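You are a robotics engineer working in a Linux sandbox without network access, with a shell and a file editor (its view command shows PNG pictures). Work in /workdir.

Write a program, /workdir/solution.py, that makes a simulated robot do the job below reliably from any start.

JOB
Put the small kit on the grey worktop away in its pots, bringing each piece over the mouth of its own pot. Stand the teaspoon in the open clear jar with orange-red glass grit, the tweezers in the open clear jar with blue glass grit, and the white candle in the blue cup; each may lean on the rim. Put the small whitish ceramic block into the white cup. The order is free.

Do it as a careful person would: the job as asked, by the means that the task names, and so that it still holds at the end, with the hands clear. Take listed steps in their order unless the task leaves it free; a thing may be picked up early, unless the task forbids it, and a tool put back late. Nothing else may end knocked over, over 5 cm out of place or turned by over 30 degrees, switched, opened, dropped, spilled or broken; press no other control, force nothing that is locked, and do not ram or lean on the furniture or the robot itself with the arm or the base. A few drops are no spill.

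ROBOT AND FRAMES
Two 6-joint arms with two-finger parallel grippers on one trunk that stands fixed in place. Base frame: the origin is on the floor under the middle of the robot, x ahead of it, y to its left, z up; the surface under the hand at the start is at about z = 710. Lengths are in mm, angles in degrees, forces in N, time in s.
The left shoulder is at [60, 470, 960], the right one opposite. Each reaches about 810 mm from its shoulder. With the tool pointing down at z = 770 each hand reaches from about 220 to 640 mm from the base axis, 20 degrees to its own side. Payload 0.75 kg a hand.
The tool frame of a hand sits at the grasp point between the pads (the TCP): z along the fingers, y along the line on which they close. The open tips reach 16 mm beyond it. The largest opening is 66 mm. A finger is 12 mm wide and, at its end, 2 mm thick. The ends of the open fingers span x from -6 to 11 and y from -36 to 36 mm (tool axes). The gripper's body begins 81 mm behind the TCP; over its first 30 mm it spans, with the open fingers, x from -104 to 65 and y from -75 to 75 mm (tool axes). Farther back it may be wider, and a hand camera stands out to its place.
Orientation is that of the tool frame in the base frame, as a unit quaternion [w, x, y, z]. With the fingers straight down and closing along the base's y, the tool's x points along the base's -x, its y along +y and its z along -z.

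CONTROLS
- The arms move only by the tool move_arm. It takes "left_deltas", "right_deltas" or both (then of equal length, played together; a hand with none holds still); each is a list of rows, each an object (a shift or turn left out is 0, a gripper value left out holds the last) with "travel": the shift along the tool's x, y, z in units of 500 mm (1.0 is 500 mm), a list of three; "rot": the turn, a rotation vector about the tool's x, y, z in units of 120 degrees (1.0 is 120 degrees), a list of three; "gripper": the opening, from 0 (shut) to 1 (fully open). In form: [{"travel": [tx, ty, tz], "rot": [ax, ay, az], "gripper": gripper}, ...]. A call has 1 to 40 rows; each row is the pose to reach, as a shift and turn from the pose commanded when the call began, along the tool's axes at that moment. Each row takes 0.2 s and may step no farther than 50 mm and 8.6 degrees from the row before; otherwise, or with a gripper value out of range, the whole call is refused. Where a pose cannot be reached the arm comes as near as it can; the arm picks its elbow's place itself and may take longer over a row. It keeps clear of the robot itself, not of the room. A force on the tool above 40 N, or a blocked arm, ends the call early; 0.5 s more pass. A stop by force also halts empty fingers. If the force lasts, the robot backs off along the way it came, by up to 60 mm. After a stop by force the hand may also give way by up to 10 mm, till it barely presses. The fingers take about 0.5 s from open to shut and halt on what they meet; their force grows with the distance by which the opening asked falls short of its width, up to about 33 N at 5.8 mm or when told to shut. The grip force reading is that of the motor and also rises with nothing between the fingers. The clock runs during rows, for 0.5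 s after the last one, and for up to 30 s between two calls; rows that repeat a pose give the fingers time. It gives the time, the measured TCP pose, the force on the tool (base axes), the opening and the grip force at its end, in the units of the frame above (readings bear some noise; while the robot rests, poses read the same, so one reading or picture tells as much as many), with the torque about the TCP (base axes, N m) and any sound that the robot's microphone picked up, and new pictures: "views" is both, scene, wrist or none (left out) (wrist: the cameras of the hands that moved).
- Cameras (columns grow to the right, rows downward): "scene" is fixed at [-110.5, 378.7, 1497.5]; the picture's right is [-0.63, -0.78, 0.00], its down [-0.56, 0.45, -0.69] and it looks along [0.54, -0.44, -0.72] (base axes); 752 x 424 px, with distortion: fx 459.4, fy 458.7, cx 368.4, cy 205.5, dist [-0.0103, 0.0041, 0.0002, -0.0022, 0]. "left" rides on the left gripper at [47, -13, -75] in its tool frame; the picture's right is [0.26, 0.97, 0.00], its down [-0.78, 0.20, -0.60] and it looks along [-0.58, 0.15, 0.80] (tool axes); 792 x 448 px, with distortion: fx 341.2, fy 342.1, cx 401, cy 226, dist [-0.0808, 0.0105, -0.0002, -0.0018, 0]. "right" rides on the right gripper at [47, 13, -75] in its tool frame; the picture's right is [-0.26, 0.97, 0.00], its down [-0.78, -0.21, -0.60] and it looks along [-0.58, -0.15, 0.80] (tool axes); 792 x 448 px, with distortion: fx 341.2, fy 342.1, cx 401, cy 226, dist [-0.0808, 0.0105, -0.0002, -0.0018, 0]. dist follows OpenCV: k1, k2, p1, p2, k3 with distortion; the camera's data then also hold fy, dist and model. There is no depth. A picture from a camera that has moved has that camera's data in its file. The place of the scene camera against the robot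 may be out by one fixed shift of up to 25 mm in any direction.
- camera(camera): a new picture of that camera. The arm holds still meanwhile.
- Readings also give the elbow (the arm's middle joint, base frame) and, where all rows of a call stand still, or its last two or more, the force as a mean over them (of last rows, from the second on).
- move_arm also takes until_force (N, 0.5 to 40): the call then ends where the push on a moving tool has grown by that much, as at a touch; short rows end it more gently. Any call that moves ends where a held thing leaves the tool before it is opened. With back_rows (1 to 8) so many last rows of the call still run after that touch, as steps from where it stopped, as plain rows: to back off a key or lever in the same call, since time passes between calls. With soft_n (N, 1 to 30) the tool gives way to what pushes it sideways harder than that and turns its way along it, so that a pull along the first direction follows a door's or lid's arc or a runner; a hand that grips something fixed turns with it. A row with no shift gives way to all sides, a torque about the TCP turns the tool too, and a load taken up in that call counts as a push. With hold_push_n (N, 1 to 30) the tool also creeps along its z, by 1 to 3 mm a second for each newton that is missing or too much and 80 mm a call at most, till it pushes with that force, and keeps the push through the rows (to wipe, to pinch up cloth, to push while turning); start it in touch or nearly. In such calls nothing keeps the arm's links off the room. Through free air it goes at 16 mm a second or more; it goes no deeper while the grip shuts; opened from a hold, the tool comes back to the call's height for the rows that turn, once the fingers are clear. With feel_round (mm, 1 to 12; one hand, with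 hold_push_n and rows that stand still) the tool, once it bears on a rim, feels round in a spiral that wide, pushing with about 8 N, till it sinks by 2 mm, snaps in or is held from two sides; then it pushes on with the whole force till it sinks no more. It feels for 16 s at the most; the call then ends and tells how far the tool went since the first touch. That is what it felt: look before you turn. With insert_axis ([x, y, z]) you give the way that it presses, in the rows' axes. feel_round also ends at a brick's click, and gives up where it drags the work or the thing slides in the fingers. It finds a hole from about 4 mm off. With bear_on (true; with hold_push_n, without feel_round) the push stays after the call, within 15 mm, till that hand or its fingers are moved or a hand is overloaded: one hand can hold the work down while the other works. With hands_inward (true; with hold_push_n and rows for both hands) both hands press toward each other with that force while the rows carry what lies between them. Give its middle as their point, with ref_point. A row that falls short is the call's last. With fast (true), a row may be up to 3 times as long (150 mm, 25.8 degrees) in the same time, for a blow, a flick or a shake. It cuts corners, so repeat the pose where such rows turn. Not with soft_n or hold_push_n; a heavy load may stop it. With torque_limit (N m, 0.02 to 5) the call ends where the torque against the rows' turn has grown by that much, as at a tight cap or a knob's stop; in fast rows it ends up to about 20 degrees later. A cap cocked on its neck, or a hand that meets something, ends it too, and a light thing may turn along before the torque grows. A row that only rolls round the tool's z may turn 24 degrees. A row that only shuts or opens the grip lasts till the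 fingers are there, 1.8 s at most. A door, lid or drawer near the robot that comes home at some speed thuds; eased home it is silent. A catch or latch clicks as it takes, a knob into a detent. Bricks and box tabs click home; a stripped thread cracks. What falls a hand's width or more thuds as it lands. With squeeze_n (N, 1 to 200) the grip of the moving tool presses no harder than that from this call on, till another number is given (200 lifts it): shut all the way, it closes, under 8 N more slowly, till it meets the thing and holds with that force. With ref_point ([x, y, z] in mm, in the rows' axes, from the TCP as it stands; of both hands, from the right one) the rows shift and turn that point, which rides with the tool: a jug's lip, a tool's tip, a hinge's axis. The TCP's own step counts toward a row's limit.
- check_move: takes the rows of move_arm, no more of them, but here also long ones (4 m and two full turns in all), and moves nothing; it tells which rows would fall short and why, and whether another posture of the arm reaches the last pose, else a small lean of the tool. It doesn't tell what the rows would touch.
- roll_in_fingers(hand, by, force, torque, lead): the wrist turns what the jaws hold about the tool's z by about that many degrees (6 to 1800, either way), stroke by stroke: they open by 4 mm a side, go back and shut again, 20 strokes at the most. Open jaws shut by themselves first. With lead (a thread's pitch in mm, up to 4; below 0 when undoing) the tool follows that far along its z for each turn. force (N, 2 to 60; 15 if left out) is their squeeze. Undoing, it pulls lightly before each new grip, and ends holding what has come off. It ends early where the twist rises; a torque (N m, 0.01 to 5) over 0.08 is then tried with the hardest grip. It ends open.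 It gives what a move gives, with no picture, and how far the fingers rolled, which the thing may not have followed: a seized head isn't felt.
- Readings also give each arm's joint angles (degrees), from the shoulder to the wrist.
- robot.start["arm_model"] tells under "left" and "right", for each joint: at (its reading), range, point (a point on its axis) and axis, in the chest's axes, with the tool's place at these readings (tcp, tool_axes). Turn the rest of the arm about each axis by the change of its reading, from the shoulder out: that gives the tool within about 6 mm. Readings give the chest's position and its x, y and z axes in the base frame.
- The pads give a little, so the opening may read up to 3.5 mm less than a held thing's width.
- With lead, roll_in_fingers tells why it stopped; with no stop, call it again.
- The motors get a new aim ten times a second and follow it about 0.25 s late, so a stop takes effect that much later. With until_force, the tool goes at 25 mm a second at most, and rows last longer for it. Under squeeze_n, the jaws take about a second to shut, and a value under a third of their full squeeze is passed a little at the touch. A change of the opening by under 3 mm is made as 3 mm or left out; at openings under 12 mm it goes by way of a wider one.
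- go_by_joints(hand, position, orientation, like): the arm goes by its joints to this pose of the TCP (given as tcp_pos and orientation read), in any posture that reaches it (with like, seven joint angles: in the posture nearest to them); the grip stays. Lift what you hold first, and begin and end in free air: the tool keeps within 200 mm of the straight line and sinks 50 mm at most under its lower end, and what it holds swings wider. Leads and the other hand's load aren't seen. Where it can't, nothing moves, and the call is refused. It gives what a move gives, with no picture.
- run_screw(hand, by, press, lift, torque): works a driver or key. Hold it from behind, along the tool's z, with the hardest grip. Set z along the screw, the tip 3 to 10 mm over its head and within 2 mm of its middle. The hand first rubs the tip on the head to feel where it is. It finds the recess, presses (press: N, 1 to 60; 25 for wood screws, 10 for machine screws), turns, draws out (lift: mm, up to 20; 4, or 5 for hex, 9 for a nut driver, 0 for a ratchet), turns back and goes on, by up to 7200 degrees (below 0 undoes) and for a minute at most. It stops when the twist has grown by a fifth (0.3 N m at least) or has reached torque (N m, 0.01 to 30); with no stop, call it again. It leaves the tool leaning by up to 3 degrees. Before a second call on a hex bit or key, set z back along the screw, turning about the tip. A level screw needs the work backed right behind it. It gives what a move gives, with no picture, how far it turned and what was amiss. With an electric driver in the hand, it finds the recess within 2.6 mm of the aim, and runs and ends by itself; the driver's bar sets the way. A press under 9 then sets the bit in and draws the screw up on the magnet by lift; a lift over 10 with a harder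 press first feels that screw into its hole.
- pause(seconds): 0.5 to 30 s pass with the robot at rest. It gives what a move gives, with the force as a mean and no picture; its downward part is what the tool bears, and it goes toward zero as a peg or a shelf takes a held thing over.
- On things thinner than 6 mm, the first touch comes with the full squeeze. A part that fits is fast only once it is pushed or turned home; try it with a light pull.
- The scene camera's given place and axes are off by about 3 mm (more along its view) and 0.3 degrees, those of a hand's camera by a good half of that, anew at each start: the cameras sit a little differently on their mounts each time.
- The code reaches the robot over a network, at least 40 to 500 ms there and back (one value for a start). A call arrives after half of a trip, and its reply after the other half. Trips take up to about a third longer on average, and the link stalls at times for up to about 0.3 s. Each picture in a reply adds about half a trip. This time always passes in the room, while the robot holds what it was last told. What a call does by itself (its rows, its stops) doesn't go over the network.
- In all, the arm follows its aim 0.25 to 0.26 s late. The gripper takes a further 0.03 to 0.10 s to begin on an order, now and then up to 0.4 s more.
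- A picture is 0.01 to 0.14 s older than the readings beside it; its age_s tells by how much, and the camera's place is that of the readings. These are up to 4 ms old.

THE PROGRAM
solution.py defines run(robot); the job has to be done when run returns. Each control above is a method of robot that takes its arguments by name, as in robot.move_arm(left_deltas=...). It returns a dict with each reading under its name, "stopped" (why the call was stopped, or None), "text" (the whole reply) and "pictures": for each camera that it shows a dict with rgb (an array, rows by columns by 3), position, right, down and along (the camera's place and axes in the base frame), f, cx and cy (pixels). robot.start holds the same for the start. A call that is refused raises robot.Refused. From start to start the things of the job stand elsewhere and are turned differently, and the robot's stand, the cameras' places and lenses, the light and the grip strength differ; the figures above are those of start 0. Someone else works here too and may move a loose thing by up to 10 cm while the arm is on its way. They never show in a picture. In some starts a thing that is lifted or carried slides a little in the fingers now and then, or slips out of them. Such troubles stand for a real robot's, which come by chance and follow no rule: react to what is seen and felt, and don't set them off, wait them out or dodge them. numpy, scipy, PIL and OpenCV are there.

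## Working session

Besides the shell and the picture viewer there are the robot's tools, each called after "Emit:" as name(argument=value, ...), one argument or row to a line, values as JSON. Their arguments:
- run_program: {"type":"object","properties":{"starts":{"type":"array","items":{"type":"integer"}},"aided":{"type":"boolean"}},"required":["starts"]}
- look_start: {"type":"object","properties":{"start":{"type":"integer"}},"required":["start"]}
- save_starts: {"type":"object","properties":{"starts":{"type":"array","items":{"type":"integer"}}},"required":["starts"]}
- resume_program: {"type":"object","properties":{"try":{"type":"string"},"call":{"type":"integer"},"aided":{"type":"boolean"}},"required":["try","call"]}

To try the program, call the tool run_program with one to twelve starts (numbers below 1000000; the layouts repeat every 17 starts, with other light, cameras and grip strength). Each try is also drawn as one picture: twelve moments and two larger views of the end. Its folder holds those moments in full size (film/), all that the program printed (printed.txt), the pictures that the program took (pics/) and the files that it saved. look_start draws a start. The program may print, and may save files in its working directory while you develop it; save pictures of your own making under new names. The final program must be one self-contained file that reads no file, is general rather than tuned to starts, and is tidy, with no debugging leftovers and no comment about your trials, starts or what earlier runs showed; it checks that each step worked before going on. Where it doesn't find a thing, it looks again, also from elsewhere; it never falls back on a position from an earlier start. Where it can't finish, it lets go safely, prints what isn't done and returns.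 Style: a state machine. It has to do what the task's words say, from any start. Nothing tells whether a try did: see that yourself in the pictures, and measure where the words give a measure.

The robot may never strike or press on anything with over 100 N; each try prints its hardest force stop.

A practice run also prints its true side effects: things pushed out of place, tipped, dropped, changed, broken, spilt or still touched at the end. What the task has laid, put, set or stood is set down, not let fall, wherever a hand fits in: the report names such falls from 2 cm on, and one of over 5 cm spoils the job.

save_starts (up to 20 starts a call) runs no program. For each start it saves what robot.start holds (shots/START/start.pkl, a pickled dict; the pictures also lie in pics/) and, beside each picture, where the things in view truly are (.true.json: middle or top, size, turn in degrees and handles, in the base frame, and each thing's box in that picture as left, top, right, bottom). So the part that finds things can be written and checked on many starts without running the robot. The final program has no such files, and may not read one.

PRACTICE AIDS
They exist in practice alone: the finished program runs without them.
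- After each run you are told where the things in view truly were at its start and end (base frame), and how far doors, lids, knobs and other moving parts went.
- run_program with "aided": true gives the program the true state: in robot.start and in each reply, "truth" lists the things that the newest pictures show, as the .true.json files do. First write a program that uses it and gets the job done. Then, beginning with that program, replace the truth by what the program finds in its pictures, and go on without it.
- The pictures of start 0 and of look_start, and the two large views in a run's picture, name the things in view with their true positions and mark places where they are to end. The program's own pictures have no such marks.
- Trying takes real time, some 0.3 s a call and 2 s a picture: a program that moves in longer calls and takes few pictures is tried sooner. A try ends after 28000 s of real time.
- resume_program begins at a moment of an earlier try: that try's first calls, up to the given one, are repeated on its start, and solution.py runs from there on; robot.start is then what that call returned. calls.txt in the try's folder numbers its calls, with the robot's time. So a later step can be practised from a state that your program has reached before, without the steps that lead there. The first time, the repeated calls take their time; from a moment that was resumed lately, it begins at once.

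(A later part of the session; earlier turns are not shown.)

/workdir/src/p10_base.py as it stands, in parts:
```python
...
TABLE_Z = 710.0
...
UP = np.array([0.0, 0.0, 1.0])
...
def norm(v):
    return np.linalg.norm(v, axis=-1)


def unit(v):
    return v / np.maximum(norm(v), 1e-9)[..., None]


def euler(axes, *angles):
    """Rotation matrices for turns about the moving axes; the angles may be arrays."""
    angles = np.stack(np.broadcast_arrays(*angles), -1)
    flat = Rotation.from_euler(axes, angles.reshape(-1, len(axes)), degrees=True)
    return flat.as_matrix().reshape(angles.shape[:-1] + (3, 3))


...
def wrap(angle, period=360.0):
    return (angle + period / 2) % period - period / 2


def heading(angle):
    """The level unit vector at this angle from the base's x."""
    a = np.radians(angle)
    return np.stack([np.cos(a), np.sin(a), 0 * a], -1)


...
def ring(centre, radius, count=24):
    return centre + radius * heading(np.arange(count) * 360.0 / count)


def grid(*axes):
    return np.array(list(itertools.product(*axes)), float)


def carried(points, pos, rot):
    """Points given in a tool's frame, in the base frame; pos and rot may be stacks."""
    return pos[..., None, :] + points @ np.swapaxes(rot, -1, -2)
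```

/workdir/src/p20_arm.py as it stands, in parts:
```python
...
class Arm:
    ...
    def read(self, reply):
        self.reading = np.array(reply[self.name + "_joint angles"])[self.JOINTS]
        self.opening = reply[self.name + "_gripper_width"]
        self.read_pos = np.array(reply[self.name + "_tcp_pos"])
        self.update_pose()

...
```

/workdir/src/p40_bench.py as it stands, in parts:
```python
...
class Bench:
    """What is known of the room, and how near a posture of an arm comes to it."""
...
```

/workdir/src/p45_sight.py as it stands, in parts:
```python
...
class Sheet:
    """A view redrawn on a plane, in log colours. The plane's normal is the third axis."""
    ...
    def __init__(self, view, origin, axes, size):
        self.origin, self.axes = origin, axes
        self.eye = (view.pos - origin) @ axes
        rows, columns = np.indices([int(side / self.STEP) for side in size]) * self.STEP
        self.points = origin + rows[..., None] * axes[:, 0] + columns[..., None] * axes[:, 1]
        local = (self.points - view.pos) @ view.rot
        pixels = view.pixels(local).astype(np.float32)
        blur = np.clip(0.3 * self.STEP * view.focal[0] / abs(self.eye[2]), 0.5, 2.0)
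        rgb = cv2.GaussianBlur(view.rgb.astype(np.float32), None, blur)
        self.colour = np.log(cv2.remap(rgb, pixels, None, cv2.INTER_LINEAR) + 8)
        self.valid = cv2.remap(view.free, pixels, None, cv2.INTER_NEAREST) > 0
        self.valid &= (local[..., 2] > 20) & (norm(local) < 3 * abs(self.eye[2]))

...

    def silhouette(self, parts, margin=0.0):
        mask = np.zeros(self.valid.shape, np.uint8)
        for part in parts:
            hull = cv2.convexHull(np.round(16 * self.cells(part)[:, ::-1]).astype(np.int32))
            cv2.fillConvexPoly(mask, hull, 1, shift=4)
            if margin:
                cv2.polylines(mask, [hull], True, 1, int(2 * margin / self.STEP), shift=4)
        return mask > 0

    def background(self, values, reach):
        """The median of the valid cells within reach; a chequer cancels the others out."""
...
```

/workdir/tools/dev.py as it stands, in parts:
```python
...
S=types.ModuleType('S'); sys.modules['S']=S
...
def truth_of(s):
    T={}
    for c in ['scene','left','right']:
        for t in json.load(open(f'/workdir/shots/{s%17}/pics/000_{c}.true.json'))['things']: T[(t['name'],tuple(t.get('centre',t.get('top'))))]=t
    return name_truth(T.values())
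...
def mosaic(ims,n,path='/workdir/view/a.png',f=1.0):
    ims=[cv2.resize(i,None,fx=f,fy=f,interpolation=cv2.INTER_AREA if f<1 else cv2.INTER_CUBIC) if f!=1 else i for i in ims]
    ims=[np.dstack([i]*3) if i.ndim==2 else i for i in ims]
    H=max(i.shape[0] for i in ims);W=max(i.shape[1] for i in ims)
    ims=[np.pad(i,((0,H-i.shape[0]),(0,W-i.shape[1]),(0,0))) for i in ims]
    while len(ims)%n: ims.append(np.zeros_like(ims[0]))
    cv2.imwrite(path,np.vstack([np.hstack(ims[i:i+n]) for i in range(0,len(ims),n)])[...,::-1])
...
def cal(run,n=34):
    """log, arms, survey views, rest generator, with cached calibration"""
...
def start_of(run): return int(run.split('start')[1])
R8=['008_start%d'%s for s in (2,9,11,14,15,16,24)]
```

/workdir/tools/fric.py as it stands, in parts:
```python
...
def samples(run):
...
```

View /workdir/view/a.png

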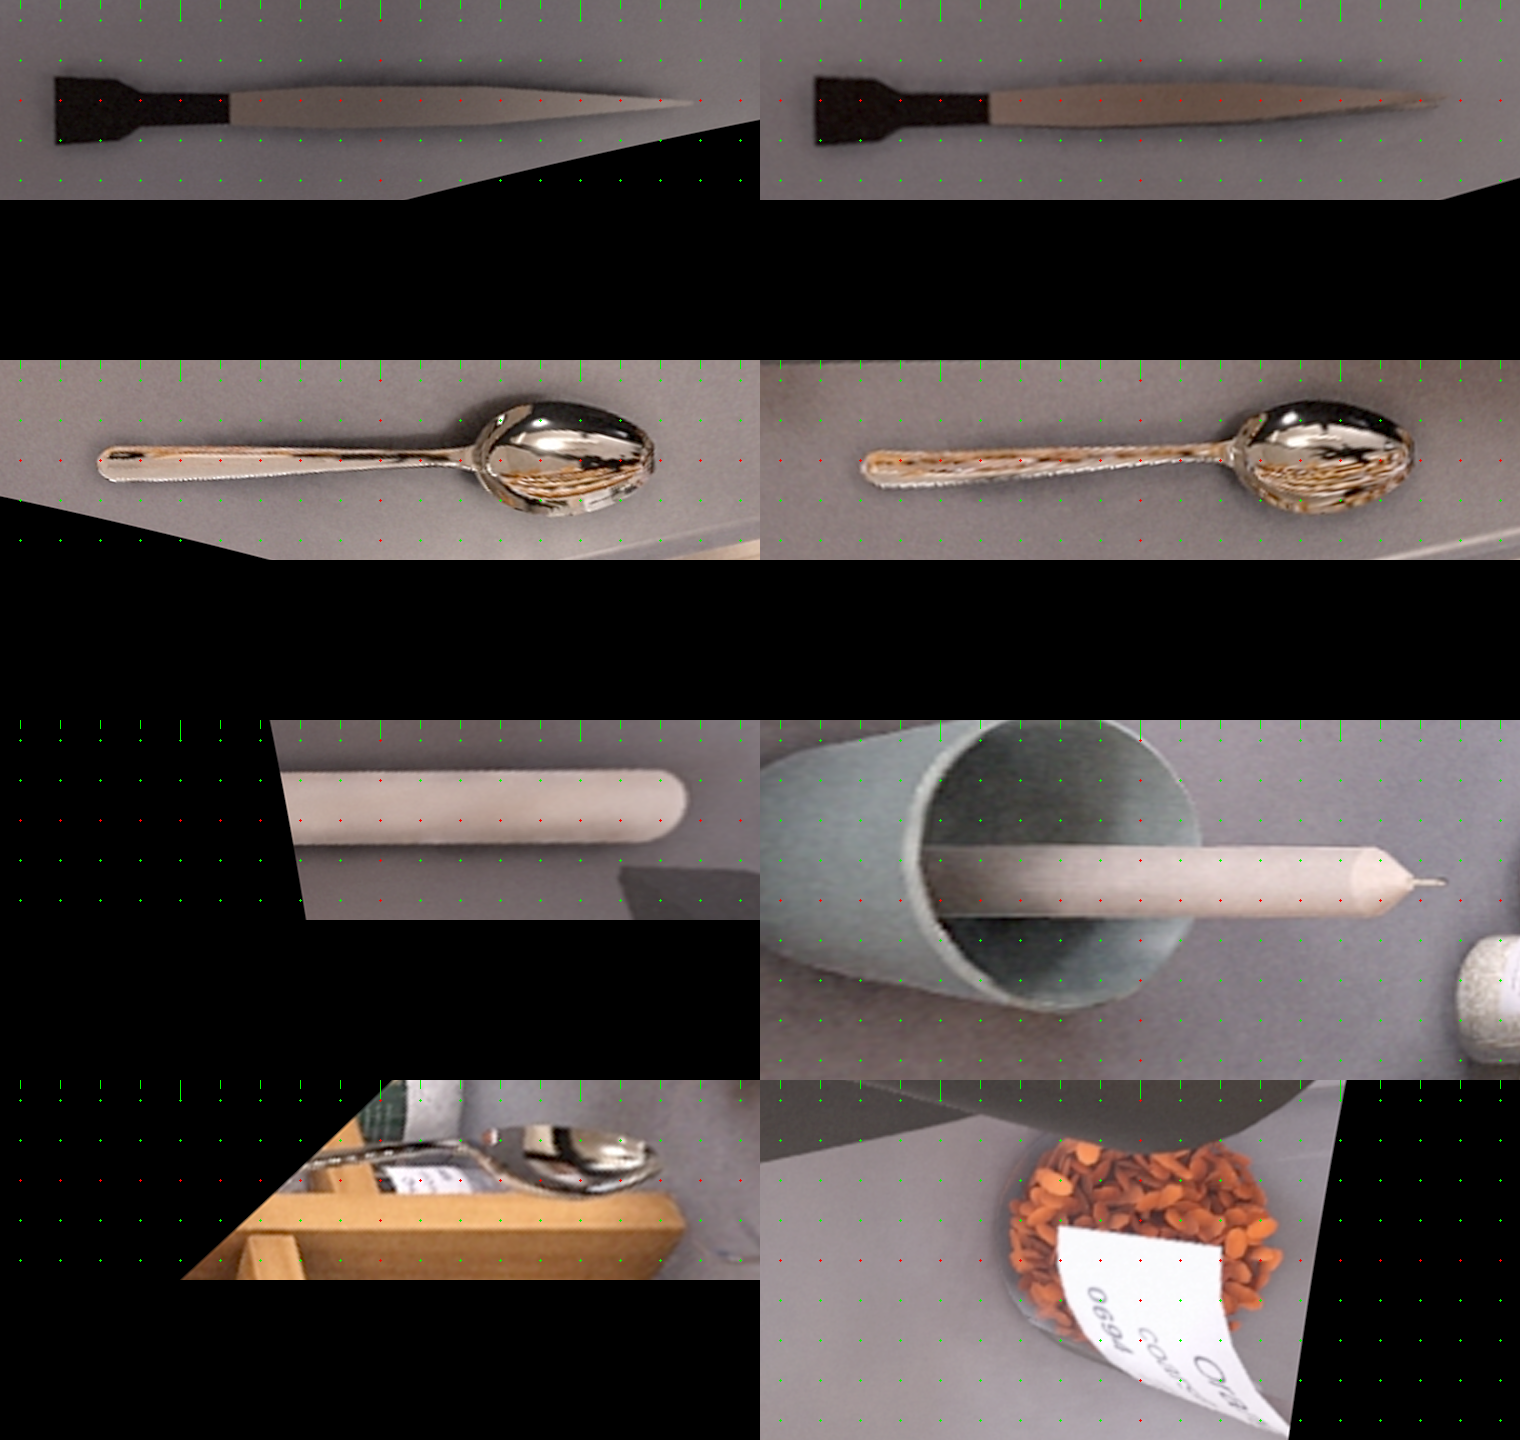

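```bash
cd /workdir && cat > /tmp/a.py <<'E'
import sys,time; sys.path.insert(0,'/workdir/tools')
from dev import *
def sec(x,h,lo,hi): a=np.radians(np.arange(8)*45.); return np.c_[np.full(8,x),h*np.cos(a),(lo+hi)/2+(hi-lo)/2*np.sin(a)]
def chain(*r): return [np.r_[a,b] for a,b in zip(r,r[1:])]
U=S.UP
M={'thead':('tweezers',chain(sec(-79,8,0,2),sec(-64,8,0,2),sec(-58,3.5,0,2),sec(-37,3.5,0,2))),
 'tbody':('tweezers',chain(sec(-35,4,0,3),sec(-10,5,0,4),sec(25,5,0,5),sec(65,1.5,0,7))),
 'handle':('teaspoon',chain(sec(-69,4,1,3),sec(20,2,11,13))),'bowl':('teaspoon',chain(sec(25,4,9,12),sec(35,12,3,11),sec(50,13,1,10),sec(68,5,6,9))),
 'candle':('candle',chain(sec(-57,8,1,17),sec(66,8,1,17))),
 'block':('block',chain(S.heading(45+np.arange(4)*90.)*16+U,S.heading(45+np.arange(4)*90.)*16+48*U)),
 'white':('white cup',chain(S.ring(0*U,22),S.ring(56*U,35))),'teal':('blue cup',chain(S.ring(0*U,22),S.ring(56*U,35))),
 'orange':('orange jar',chain(S.ring(6*U,27),S.ring(16*U,27))),'blue':('blue jar',chain(S.ring(6*U,27),S.ring(16*U,27)))}
D={}
for run in R8:
    log,arms,V,pts,g=cal(run); T=truth_of(start_of(run)); sx=T['candle']['c'][0]+297
    for v in V[22:]:
        s=S.Sheet(v,np.array([sx-368,-550,710.]),np.eye(3),(350,1100))
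        if s.valid.sum()<100: continue
        L=s.colour-s.background(s.colour,70); F=np.dstack([L.mean(2),L[...,0]-L[...,1],L[...,1]-L[...,2]])
        rest=s.valid.copy()
        for k,(n,parts) in M.items():
            t=T[n]; R=S.euler('Z',t['yaw']+(90 if n=='candle' else 0)); P=[p@R.T+[*t['c'][:2],710] for p in parts]
            D.setdefault(k,[]).append(F[s.silhouette(P)&s.valid]); rest&=~s.silhouette(P,10)
            if 'jar' in n: rest&=~s.silhouette([np.r_[S.ring(np.r_[t['c'][:2],710],35),S.ring(np.r_[t['c'][:2],824],35)]],5)
        D.setdefault('table',[]).append(F[rest][::5])
np.set_printoptions(precision=2)
for k,v in D.items():
    v=np.concatenate(v); p=[0.1,1,5,50,95,99,99.9] if k=='table' else [5,20,50,80,95]
    print(f'{k:7}','lum',np.percentile(v[:,0],p),'r-g',np.percentile(v[:,1],p),'g-b',np.percentile(v[:,2],p))
ims=[]
cols=dict(table=(128,128,128),thead=(255,0,255),tbody=(160,80,0),handle=(255,255,0),candle=(255,160,160),block=(0,255,0),white=(255,255,255),teal=(0,255,255),orange=(255,0,0),blue=(0,80,255))
for a,b,sa,sb in ((1,2,900,900),(2,0,900,250),(1,0,900,250)):
    im=np.zeros((520,520,3),np.uint8)
    for k,c in cols.items():
        v=np.concatenate(D[k]); v=v[np.random.choice(len(v),30000 if k=='table' else 1200)]
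        x=(260+v[:,a]*sa).astype(int).clip(0,519); y=(260-v[:,b]*sb).astype(int).clip(0,519); im[y,x]=c
    im[260,::4]=im[::4,260]=200; ims.append(im)
mosaic(ims,3)
E
python3 /tmp/a.py
```

```text
thead   lum [-2.01 -1.88 -0.98 -0.09  0.01] r-g [-0.02 -0.01  0.04  0.17  0.25] g-b [-0.03 -0.01  0.01  0.08  0.14]
tbody   lum [-0.77 -0.33 -0.17 -0.05  0.07] r-g [-0.04 -0.    0.06  0.13  0.22] g-b [-0.02  0.    0.07  0.13  0.21]
handle  lum [-0.43 -0.23 -0.09  0.03  0.24] r-g [-0.02 -0.    0.04  0.12  0.23] g-b [-0.02 -0.    0.06  0.17  0.36]
bowl    lum [-0.92 -0.4  -0.16  0.1   0.39] r-g [-0.05 -0.01  0.06  0.15  0.24] g-b [-0.01  0.03  0.12  0.21  0.33]
candle  lum [-0.33  0.21  0.6   0.71  0.76] r-g [-0.01  0.    0.02  0.04  0.06] g-b [0.02 0.05 0.07 0.09 0.11]
block   lum [-0.58 -0.19  0.2   0.68  0.85] r-g [-0.1  -0.05  0.    0.04  0.08] g-b [-0.01  0.02  0.04  0.07  0.1 ]
white   lum [-0.47 -0.17  0.19  0.53  0.68] r-g [-0.11 -0.06 -0.    0.04  0.08] g-b [-0.02  0.02  0.06  0.13  0.17]
teal    lum [-0.79 -0.49 -0.06  0.39  0.68] r-g [-0.22 -0.19 -0.16 -0.11 -0.04] g-b [-0.03 -0.02  0.01  0.04  0.07]
orange  lum [-0.82 -0.59 -0.34  0.2   0.64] r-g [-0.11 -0.01  0.57  0.69  0.79] g-b [-0.05  0.01  0.3   0.46  0.57]
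blue    lum [-0.93 -0.7  -0.41  0.36  0.7 ] r-g [-0.42 -0.32 -0.18 -0.06 -0.01] g-b [-0.35 -0.29 -0.19 -0.02  0.01]
table   lum [-0.81 -0.4  -0.18  0.    0.08  0.14  0.37] r-g [-0.09 -0.04 -0.02  0.    0.03  0.06  0.12] g-b [-0.07 -0.03 -0.02 -0.    0.02  0.05  0.1 ]
```

View /workdir/view/a.png

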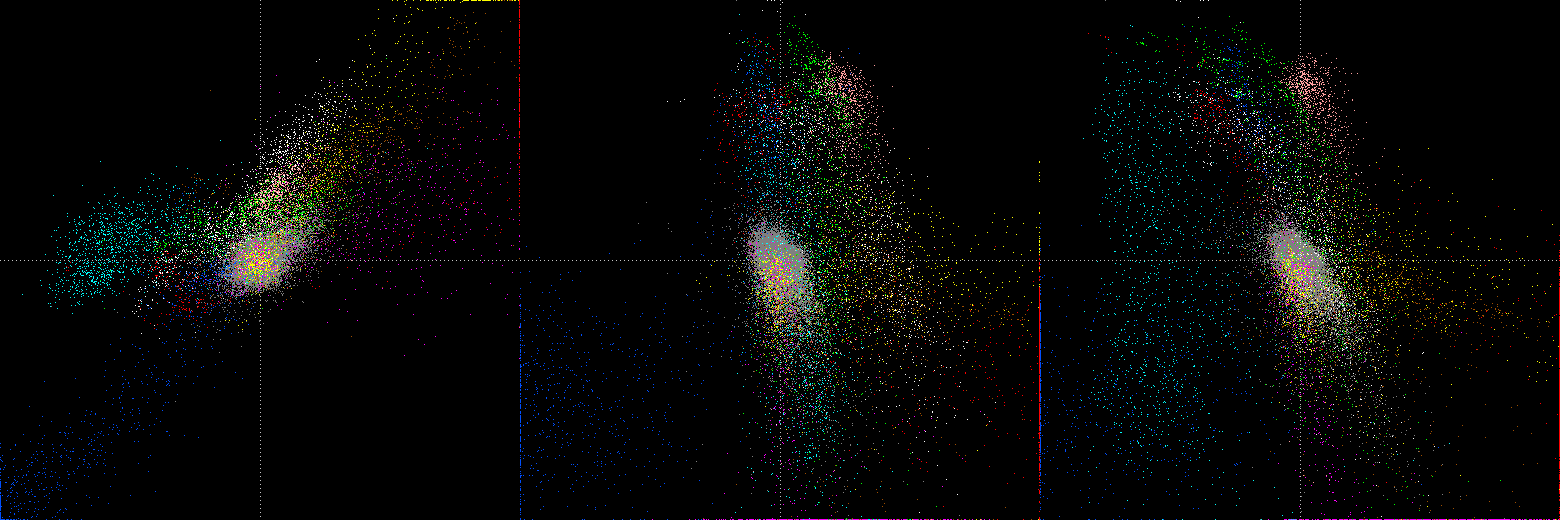

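```bash
cd /workdir && cat > src/p35_shape.py <<'E'
# ------------------------------------------------------------------ shapes

class Shape:
    """A thing's outline, as runs of cross-sections, each run with the cue that marks it.

    The origin is the thing's middle on the worktop, and x points to its foot.
    """

    def __init__(self, *runs):
        self.parts = [(cue, np.concatenate(pair)) for cue, *cuts in runs for pair in zip(cuts, cuts[1:])]
        self.samples = []
        for cue, *cuts in runs:
            skin = [np.linspace(a, b, int(norm(a - b).max() / 7) + 1, endpoint=False)
                    for a, b in zip(cuts, cuts[1:])]
            skin = np.concatenate(skin + [cuts[-1][None]])
            spine = skin.mean(1, keepdims=True)
            halo = skin + 4 * unit(skin - spine)
            ends = [skin[i] + 4 * unit(spine[i] - spine[j]) for i, j in ((0, 1), (-1, -2))]
            inner = np.concatenate([skin - 0.7 * unit(skin - spine), spine], 1).reshape(-1, 3)
            self.samples.append((cue, inner, np.concatenate([halo.reshape(-1, 3)] + ends)))
        self.centre = np.concatenate([part for _, part in self.parts]).mean(0) * UP

    def solids(self, pos, rot):
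        return [carried(part, pos, rot) for _, part in self.parts]


def oval(x, half_width, low, high):
    a = np.radians(np.arange(6) * 60.0)
    return np.c_[np.full(6, x), half_width * np.cos(a), (low + high + (high - low) * np.sin(a)) / 2]


def square(z):
    return np.array([(x, y, z) for x in (-13.0, 0.0, 13.0) for y in (-13.0, 0.0, 13.0) if x or y])


TWEEZERS = Shape(("black", oval(-79, 8.5, 0, 2), oval(-64, 8.5, 0, 2), oval(-58, 4, 0, 2), oval(-37, 4, 0, 2)),
                 ("metal", oval(-34, 4, 0, 3), oval(-10, 5.5, 0, 4), oval(25, 5.5, 0, 5), oval(70, 1.5, 0, 7)))
SPOON = Shape(("metal", oval(-69, 4.5, 0, 3), oval(21, 2.5, 11, 13), oval(27, 7, 8, 13), oval(36, 13, 2, 12),
               oval(50, 14, 0, 11), oval(61, 11, 3, 10), oval(69, 4, 7, 9)))
CANDLE = Shape(("pale", oval(-66, 2, 7, 11), oval(-56, 9, 0, 18), oval(66, 9, 0, 18)))
BLOCK = Shape(("pale", square(0.5), square(49.5)))
FALLEN_BLOCK = Shape(("pale", square(-24.5)[:, ::-1] + 13 * UP, square(24.5)[:, ::-1] + 13 * UP))


def cup_shape(cue):
    return Shape((cue, ring(0 * UP, 25, 16), ring(56 * UP, 37, 16)))


def grit_shape(cue):
    return Shape((cue, ring(5 * UP, 30, 24), ring(16 * UP, 29, 24)))


E
cat >> src/p45_sight.py <<'E'
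def ramp(values, low, high):
    return np.clip((values - low) / (high - low), 0, 1)


def worktop_sheet(bench, view):
    """A view on the worktop's plane, with a map for each cue: 1 for it, -1 against, 0 unknown."""
    front = bench.edge_x + 7
    sheet = Sheet(view, np.array([front, -bench.HALF_WIDTH, TABLE_Z]), np.eye(3),
                  (bench.shelf_x - 5 - front, 2 * bench.HALF_WIDTH))
    sheet.hide(view.arms_in_view, 0)
    contrast = sheet.colour - sheet.background(sheet.colour, 75)
    light = contrast.mean(2)
    fine = light - sheet.background(light[..., None], 21)[..., 0]
    shade = np.clip(light, -0.6, 0)
    red = contrast[..., 0] - contrast[..., 1] + 0.1 * shade
    yellow = contrast[..., 1] - contrast[..., 2] + 0.05 * shade
    label = ramp(light, 0.15, 0.3) / 2
    bright = np.maximum(ramp(light, 0.1, 0.3), ramp(yellow - abs(red) / 3, 0.025, 0.065))
    sheet.cues = {
        "orange": np.maximum(ramp(red, 0.25, 0.45), label),
        "blue": np.maximum(ramp(-yellow, 0.06, 0.14) * ramp(-red, 0.05, 0.12), label),
        "teal": ramp(-red, 0.05, 0.12) * ramp(yellow, -0.14, -0.07),
        "pale": bright * ramp(red, -0.17, -0.13) * ramp(-red, -0.25, -0.15),
        "black": ramp(-light, 0.6, 1.1),
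        "metal": np.maximum(ramp(yellow + red / 2, 0.04, 0.1), ramp(abs(fine), 0.1, 0.3))}
    return sheet


def match(sheets, shape, pos, rot, count=None):
    """How well the shape fits at each of these poses; `count` thins out its sample points."""
    total = np.zeros(len(pos))
    points = sum(len(inner) for _, inner, _ in shape.samples)
    stride = 1 if count is None else points // count | 1
    for cue, inner, outer in shape.samples:
        for local, weight in ((inner[::stride], 1.0), (outer[::stride], -0.5)):
            world = carried(local, pos, rot).astype(np.float32)
            for sheet in sheets:
                total += weight * sheet.sample(cue, world).sum(1)
    return total * stride / points


def judge(sheets, shape, pos, rot):
    """By how much the shape stands out from its surroundings (0 to 1), and how many times it is seen."""
    solids, sums, seen = shape.solids(pos, rot), np.zeros((len(shape.samples), 4)), 0.0
    for sheet in sheets:
        body = sheet.silhouette(solids)
        around = ~sheet.silhouette(solids, 3)
        seen += sheet.sample(None, np.concatenate([carried(s[1], pos, rot) for s in shape.samples])[None]).mean()
        for k, (cue, _, _) in enumerate(shape.samples):
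            own = [solid for solid, part in zip(solids, shape.parts) if part[0] == cue]
            inside = sheet.cues[cue][sheet.silhouette(own) & body & sheet.valid]
            outside = sheet.cues[cue][sheet.silhouette(own, 11) & around & sheet.valid]
            sums[k] += inside.sum(), len(inside), outside.sum(), len(outside)
    contrast = sums[:, 0] / (sums[:, 1] + 10) - sums[:, 2] / (sums[:, 3] + 10)
    weight = np.minimum(sums[:, 1], 100)
    return contrast @ weight / (weight.sum() + 1e-9), seen


def climb(score, start, spans, rounds=4):
    """The best values near `start`, by grids that shrink round the best point."""
    steps = grid(*[np.linspace(-span, span, 7 if span else 1) for span in spans])
    steps = steps[np.argsort(norm(steps), kind="stable")]
    for k in range(rounds):
        values = start + steps * 0.4 ** k
        start = values[np.argmax(score(values))]
    return start


def on_worktop(places):
    """Poses for rows of x, y and yaw."""
    return places * [1, 1, 0] + TABLE_Z * UP, euler("Z", places[..., 2])


def refine(sheets, shape, place, spans):
    place = climb(lambda places: match(sheets, shape, *on_worktop(places)), place, spans)
    return (place, *judge(sheets, shape, *on_worktop(place)))


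def search(sheets, shape, turn):
    """The best places of the shape anywhere in the sheets. It looks the same after `turn` degrees."""
    spots = sheets[0].points[::2, ::2].reshape(-1, 3)
    cue = shape.samples[-1][0]
    middle = (spots + shape.centre).astype(np.float32)
    votes = sum(sheet.sample(cue, middle.reshape(-1, 1, 3))[:, 0] for sheet in sheets)
    spots = spots[np.argsort(-votes)[:min(1500, (votes > -0.3).sum() + 1)], :2]
    yaws = np.arange(0, max(turn, 1), 6.0)
    places = np.c_[np.repeat(spots, len(yaws), 0), np.tile(yaws, len(spots))]
    pos, rot = np.c_[places[:, :2], np.full(len(places), TABLE_Z)], np.tile(euler("Z", yaws), (len(spots), 1, 1))
    scores = match(sheets, shape, pos, rot, 24)
    found = []
    for _ in range(4):
        best = places[np.argmax(scores)]
        scores[(norm(places[:, :2] - best[:2]) < 25) & (abs(wrap(places[:, 2] - best[2])) < 100)] = -99
        found.append(refine(sheets, shape, best, (6, 6, 6 if turn else 0)))
    return found


E
python3 - <<'E'
s=open('/workdir/src/p45_sight.py').read()
s=s.replace('''    def silhouette(self, parts, margin=0.0):''','''    def sample(self, cue, points):
        """The cue's values, from -1 to 1, for points of shape (n, m, 3); with no cue, their validity."""
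        image = (self.valid * (1 if cue is None else 2 * self.cues[cue] - 1)).astype(np.float32)
        cells = self.cells(points)[..., ::-1].astype(np.float32)
        return np.concatenate([cv2.remap(image, cells[k:k + 30000], None, cv2.INTER_LINEAR)
                               for k in range(0, len(cells), 30000)])

    def hide(self, solids, margin):
        self.valid &= ~self.silhouette(solids, margin)

    def silhouette(self, parts, margin=0.0):''')
s=s.replace("    sheet.hide(view.arms_in_view, 0)\n","")
open('/workdir/src/p45_sight.py','w').write(s)
E
cat > tools/findtest.py <<'E'
import sys,time; sys.path.insert(0,'/workdir/tools')
from dev import *
SH={'orange jar':(S.grit_shape('orange'),0),'blue jar':(S.grit_shape('blue'),0),'blue cup':(S.cup_shape('teal'),0),'white cup':(S.cup_shape('pale'),0),
    'candle':(S.CANDLE,360),'block':(S.BLOCK,90),'tweezers':(S.TWEEZERS,360),'teaspoon':(S.SPOON,360)}
for run in (sys.argv[1:] or R8):
    log,arms,V,pts,g=cal(run); T=truth_of(start_of(run)); b=S.Bench(arms,[]); b.shelf_x=T['candle']['c'][0]+297; b.edge_x=b.shelf_x-375
    t0=time.time(); sh=[S.worktop_sheet(b,v) for v in V[22:]]; print(run,round(time.time()-t0,1))
    for n,(shape,turn) in SH.items():
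        t0=time.time(); F=S.search(sh,shape,turn); F.sort(key=lambda f:-f[1]*min(1,f[2]/1.5)); p,q,seen=F[0]; t=T[n]
        e=p[:2]-t['c'][:2]; ey=S.wrap(p[2]-t['yaw']-(90 if n=='candle' else 0),turn) if turn else 0
        print(f'  {n:10} err {e} {ey:5.1f} q {q:.2f} seen {seen:.1f} others',[(round(f[1],2),round(f[2],1),int(S.norm(f[0][:2]-p[:2]))) for f in F[1:]].__repr__().replace('np.float64','').replace('np.float32',''),round(time.time()-t0,1))
        pos,rot=S.on_worktop(p)
        sol=[np.r_[S.ring(pos,34),S.ring(pos+114*S.UP,33)]] if 'jar' in n else shape.solids(pos,rot)
        for s in sh: s.hide(sol,4)
E
python3 tools/findtest.py
```

```text
Traceback (most recent call last):
  File "/workdir/tools/findtest.py", line 7, in <module>
    t0=time.time(); sh=[S.worktop_sheet(b,v) for v in V[22:]]; print(run,round(time.time()-t0,1))
                        ~~~~~~~~~~~~~~~^^^^^
  File "sol", line 705, in worktop_sheet
ValueError: operands could not be broadcast together with shapes (242,880) (242,) 
```

```bash
cd /workdir && ls -la . src tools && cat build.py && cat src/p10_base.py src/p20_arm.py
```

```text
.:
total 84
drwxr-xr-x  9 agent agent  4096 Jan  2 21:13 .
drwxr-xr-x 22 root  root   4096 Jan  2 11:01 ..
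-rwxr-xr-x  1 agent agent   431 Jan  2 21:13 build.py
drwxr-xr-x  2 agent agent  4096 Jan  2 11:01 pics
drwxr-xr-x 17 agent agent  4096 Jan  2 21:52 runs
drwxr-xr-x 19 agent agent  4096 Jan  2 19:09 shots
-rw-r--r--  1 agent agent 40347 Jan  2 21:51 solution.py
drwxr-xr-x  2 agent agent  4096 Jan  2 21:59 src
drwxr-xr-x  3 agent agent  4096 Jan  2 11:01 start0
drwxr-xr-x  2 agent agent  4096 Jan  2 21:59 tools
drwxr-xr-x  2 agent agent  4096 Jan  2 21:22 view

src:
total 92
drwxr-xr-x 2 agent agent 4096 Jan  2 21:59 .
drwxr-xr-x 9 agent agent 4096 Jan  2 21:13 ..
-rw-r--r-- 1 agent agent 1542 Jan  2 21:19 dev_log.py
-rw-r--r-- 1 agent agent 2230 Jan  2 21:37 p10_base.py
-rw-r--r-- 1 agent agent 8283 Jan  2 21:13 p20_arm.py
-rw-r--r-- 1 agent agent 9069 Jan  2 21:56 p30_view.py
-rw-r--r-- 1 agent agent 2351 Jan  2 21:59 p35_shape.py
-rw-r--r-- 1 agent agent 6197 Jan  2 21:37 p40_bench.py
-rw-r--r-- 1 agent agent 7570 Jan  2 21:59 p45_sight.py
-rw-r--r-- 1 agent agent 9931 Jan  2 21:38 p50_plan.py
-rw-r--r-- 1 agent agent 2374 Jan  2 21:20 x_common.py
-rw-r--r-- 1 agent agent 1561 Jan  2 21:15 x_survey.py
-rw-r--r-- 1 agent agent 3222 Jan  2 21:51 x_survey2.py
-rw-r--r-- 1 agent agent 5588 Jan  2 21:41 x_try1.py

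tools:
total 48
drwxr-xr-x 2 agent agent 4096 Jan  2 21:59 .
drwxr-xr-x 9 agent agent 4096 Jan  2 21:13 ..
-rw-r--r-- 1 agent agent 1138 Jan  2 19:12 common.py
-rw-r--r-- 1 agent agent 3986 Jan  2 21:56 dev.py
-rw-r--r-- 1 agent agent 1254 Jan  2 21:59 findtest.py
-rw-r--r-- 1 agent agent 1478 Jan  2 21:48 fric.py
-rw-r--r-- 1 agent agent 1248 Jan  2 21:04 kin.py
-rw-r--r-- 1 agent agent 1417 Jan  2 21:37 plantest.py
-rw-r--r-- 1 agent agent 5277 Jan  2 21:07 sfm.py
-rw-r--r-- 1 agent agent  826 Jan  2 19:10 summ.py
-rw-r--r-- 1 agent agent 1923 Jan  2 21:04 truepose.py
#!/usr/bin/env python3
"""build.py final | dev | <experiment file>"""
import sys,glob,re
mode=sys.argv[1]
parts=sorted(glob.glob('/workdir/src/p*.py'))
s=''.join(open(p).read() for p in parts)
if mode=='final':
    s=''.join(l for l in s.splitlines(True) if '#dev' not in l)
else:
    if mode!='dev': s+='\n\n'+open(mode).read()
    s+=open('/workdir/src/dev_log.py').read()
open('/workdir/solution.py','w').write(s.rstrip()+'\n')
"""Put the small kit on the worktop away in its pots.

The arms first photograph the bench and work out the zero errors of their joints from the
pictures. Then each piece is found, gripped, turned upright, checked over its pot with the
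other hand's camera, lowered to the pot's floor and let go.

Lengths are in mm and angles in degrees. Poses are true poses in the base frame.
"""
import itertools
from dataclasses import dataclass

import cv2
import numpy as np
from scipy import ndimage
from scipy.spatial.transform import Rotation

TABLE_Z = 710.0
FULL_OPENING = 66.0
HOVER = 90.0
OVER_RIM = 18.0
GAPE = 18.0
UP = np.array([0.0, 0.0, 1.0])
TOOL_DOWN = np.diag([-1.0, 1.0, -1.0])
FINGERTIPS = np.array([(x, y, 17.0) for x in (-4.0, 7.0) for y in (-1.0, 1.0)])


class Trouble(Exception):
    """A step did not work out."""


# ------------------------------------------------------------------ geometry

def norm(v):
    return np.linalg.norm(v, axis=-1)


def unit(v):
    return v / np.maximum(norm(v), 1e-9)[..., None]


def euler(axes, *angles):
    """Rotation matrices for turns about the moving axes; the angles may be arrays."""
    angles = np.stack(np.broadcast_arrays(*angles), -1)
    flat = Rotation.from_euler(axes, angles.reshape(-1, len(axes)), degrees=True)
    return flat.as_matrix().reshape(angles.shape[:-1] + (3, 3))


def turn_matrix(rotvec):
    return Rotation.from_rotvec(rotvec, degrees=True).as_matrix()


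def turn_vector(matrix):
    return Rotation.from_matrix(matrix).as_rotvec(degrees=True)


def wrap(angle, period=360.0):
    return (angle + period / 2) % period - period / 2


def heading(angle):
    """The level unit vector at this angle from the base's x."""
    a = np.radians(angle)
    return np.stack([np.cos(a), np.sin(a), 0 * a], -1)


def bearing(v):
    return np.degrees(np.arctan2(v[..., 1], v[..., 0]))


def ring(centre, radius, count=24):
    return centre + radius * heading(np.arange(count) * 360.0 / count)


def grid(*axes):
    return np.array(list(itertools.product(*axes)), float)


def carried(points, pos, rot):
    """Points given in a tool's frame, in the base frame; pos and rot may be stacks."""
    return pos[..., None, :] + points @ np.swapaxes(rot, -1, -2)


# ------------------------------------------------------------------ the arms

class Arm:
    """One arm: its kinematics, and moves that make up for its joints' sag and friction.

    Joint values are true angles, that is the readings plus the calibrated zero errors.
    """

    JOINTS = [0, 1, 3, 4, 5, 6]
    ROW_MM, ROW_DEG, ROWS = 40.0, 7.0, 40

    def __init__(self, robot, name):
        self.robot, self.name = robot, name
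        model, chest = robot.start["arm_model"][name], robot.start["chest position"]
        points = np.array(model["point"])[self.JOINTS] + chest
        self.shoulder = points[1]
        self.side = np.sign(self.shoulder[1])
        self.spin = np.sign(model["axis"][0][2])
        self.upper, self.fore = norm(points[2] - points[1]), norm(points[4] - points[2])
        self.hand = norm(np.array(model["tcp"]) + chest - points[4])
        outward = (points[2] - points[1]) @ heading(self.spin * model["at"][0])
        self.crank = np.degrees(np.arcsin(outward / self.upper)) - model["at"][1]
        self.limits = np.array(model["range"])[self.JOINTS]
        self.zero = np.zeros(6)
        self.mount = np.zeros(6)
        self.command = None
        self.read(robot.start)

    # kinematics

    def links(self, q):
        """Elbow, wrist, TCP and tool orientation for joint values of shape (..., 6)."""
        a, b, c, d, e, f = np.moveaxis(np.asarray(q, float), -1, 0)
        elbow = self.shoulder + self.upper * euler("ZY", self.spin * a, b + self.crank)[..., 2]
        forearm = euler("ZY", self.spin * a, b + c)
        wrist = elbow + self.fore * forearm[..., 2]
        rot = forearm @ euler("ZYZ", self.spin * d, e, self.spin * f)
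        return elbow, wrist, wrist + self.hand * rot[..., 2], rot

    def pose_at(self, q):
        return self.links(q)[2:]

    def solve(self, pos, rot, branch):
        """Joint values for tool poses, wrist bent to the side `branch`; NaN out of reach."""
        reach = pos - self.hand * rot[..., 2] - self.shoulder
        span = norm(reach)
        with np.errstate(invalid="ignore"):
            lift = np.arccos((self.upper ** 2 + span ** 2 - self.fore ** 2) / (2 * self.upper * span))
            drop = np.arccos((self.fore ** 2 + span ** 2 - self.upper ** 2) / (2 * self.fore * span))
        slope = np.arccos(reach[..., 2] / span)
        b = np.degrees(slope - lift) - self.crank
        pitch = np.degrees(slope + drop)
        m = np.swapaxes(euler("ZY", bearing(reach), np.nan_to_num(pitch)), -1, -2) @ rot
        d = np.degrees(np.arctan2(branch * m[..., 1, 2], branch * m[..., 0, 2]))
        e = branch * np.degrees(np.arccos(np.clip(m[..., 2, 2], -1, 1)))
        f = np.degrees(np.arctan2(branch * m[..., 2, 1], -branch * m[..., 2, 0]))
        return np.stack([self.spin * bearing(reach), b, pitch - b,
                         self.spin * d, e, self.spin * f], -1)

    def solve_near(self, pos, rot, q):
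        options = np.array([self.solve(pos, rot, branch) for branch in (1, -1)])
        return options[np.argmin(np.nan_to_num(norm(options - q), nan=1e9))]

    def leeway(self, q):
        """Degrees left to the nearest joint stop; negative out of reach."""
        reading = q - self.zero
        left = np.minimum(reading - self.limits[:, 0], self.limits[:, 1] - reading)
        return np.nan_to_num(left.min(-1), nan=-99.0)

    def line(self, pos, rot=None, step=8.0):
        """Joint values along the straight way from the present pose."""
        rot = self.rot if rot is None else rot
        turn = turn_vector(rot @ self.rot.T)
        count = int(max(norm(pos - self.pos) / step, 3 * norm(turn) / step)) + 1
        path = [self.q]
        for t in np.linspace(0, 1, count + 1)[1:]:
            path.append(self.solve_near(self.pos + t * (pos - self.pos),
                                        turn_matrix(t * turn) @ self.rot, path[-1]))
        path = np.array(path[1:])
        if self.leeway(path).min() < 0:
            raise Trouble(f"the {self.name} hand can't reach along that line")
        return path

    # readings and moves

    def read(self, reply):
        self.reading = np.array(reply[self.name + "_joint angles"])[self.JOINTS]
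        self.opening = reply[self.name + "_gripper_width"]
        self.read_pos = np.array(reply[self.name + "_tcp_pos"])
        self.update_pose()

    def update_pose(self):
        self.q = self.reading + self.zero
        pos, self.rot = self.pose_at(self.q)
        self.pos = pos + self.read_pos - self.pose_at(self.reading)[0]

    def slack(self, q):
        """How far each joint sags from its command, and half the width of its friction band."""
        elbow, wrist, tcp, _ = self.links(q)
        out = heading(self.spin * q[0])
        upper, fore, hand = (np.array([elbow - self.shoulder, wrist - elbow, tcp - wrist]) @ out) / 300
        shoulder = 0.09 + 0.94 * upper + 0.72 * fore + 0.1 * hand
        sag = np.array([0, shoulder, 0.11 + 0.2 * fore + 0.17 * hand, 0,
                        0.38 * hand * np.cos(np.radians(q[3])), 0])
        return sag, np.array([0.19, 0.7 + 0.33 * abs(shoulder), 0.56, 0.3, 0.3, 0.3])

    def aim(self, q, previous, command):
        """The command that brings each joint from `previous` to `q`."""
        sag, band = self.slack(q)
        middle = q - self.zero - sag
        step = q - previous
        return np.where(abs(step) > 0.04, middle + band * np.sign(step),
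                        np.clip(command, middle - band, middle + band))

    def swing(self, q):
        """Go to joint values through free air."""
        command = self.aim(q, self.q, q - self.zero)
        pos, rot = self.pose_at(command)
        x, y, z, w = Rotation.from_matrix(rot).as_quat()
        try:
            reply = self.robot.go_by_joints(hand=self.name, position=pos.tolist(), orientation=[w, x, y, z],
                                            like=np.insert(command, 2, 0.0).tolist())
        except self.robot.Refused as refusal:
            raise Trouble(f"the {self.name} arm refused a move: {refusal}")
        self.command = command
        self.finish(reply)

    def follow(self, path, opening=None, **options):
        """Pass through joint values, one row each, and return the last reply."""
        commands, previous = [self.command], self.q
        for q in path:
            command = self.aim(q, previous, commands[-1])
            (p0, r0), (p1, r1) = self.pose_at(commands[-1]), self.pose_at(command)
            count = int(max(norm(p1 - p0) / self.ROW_MM, norm(turn_vector(r0.T @ r1)) / self.ROW_DEG)) + 1
            commands.extend(np.linspace(commands[-1], command, count + 1)[1:])
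            previous = q
        commands = commands[1:]
        while True:
            reply = self.send(commands[:self.ROWS], opening, **options)
            commands = commands[self.ROWS:]
            if not commands or reply["stopped"]:
                return reply

    def send(self, commands, opening=None, **options):
        origin, axes = self.pose_at(self.command)
        rows = []
        for pos, rot in zip(*self.pose_at(np.array(commands))):
            rows.append({"travel": ((pos - origin) @ axes / 500).tolist(),
                         "rot": (turn_vector(axes.T @ rot) / 120).tolist()})
            if opening is not None:
                rows[-1]["gripper"] = float(np.clip(opening / FULL_OPENING, 0, 1))
        reply = self.robot.move_arm(**{self.name + "_deltas": rows}, **options)
        self.command = commands[-1]
        self.finish(reply)
        return reply

    def finish(self, reply):
        """Take in a reply. After a stop, the robot commands the pose at which it stands."""
        self.read(reply)
        if reply["stopped"]:
            self.command = self.reading.copy()

    def settle(self, pos, rot, within=1.5):
        """Trim the pose till the TCP is where it should be."""
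        for _ in range(4):
            if norm(pos - self.pos) < within and norm(turn_vector(rot @ self.rot.T)) < 1.5:
                break
            self.follow(self.line(pos, rot))

    def grip(self, opening, **options):
        return self.send([self.command], opening, **options)

    def look(self):
        reply = self.send([self.command], views="wrist")
        return View(self, reply["pictures"][self.name])
```

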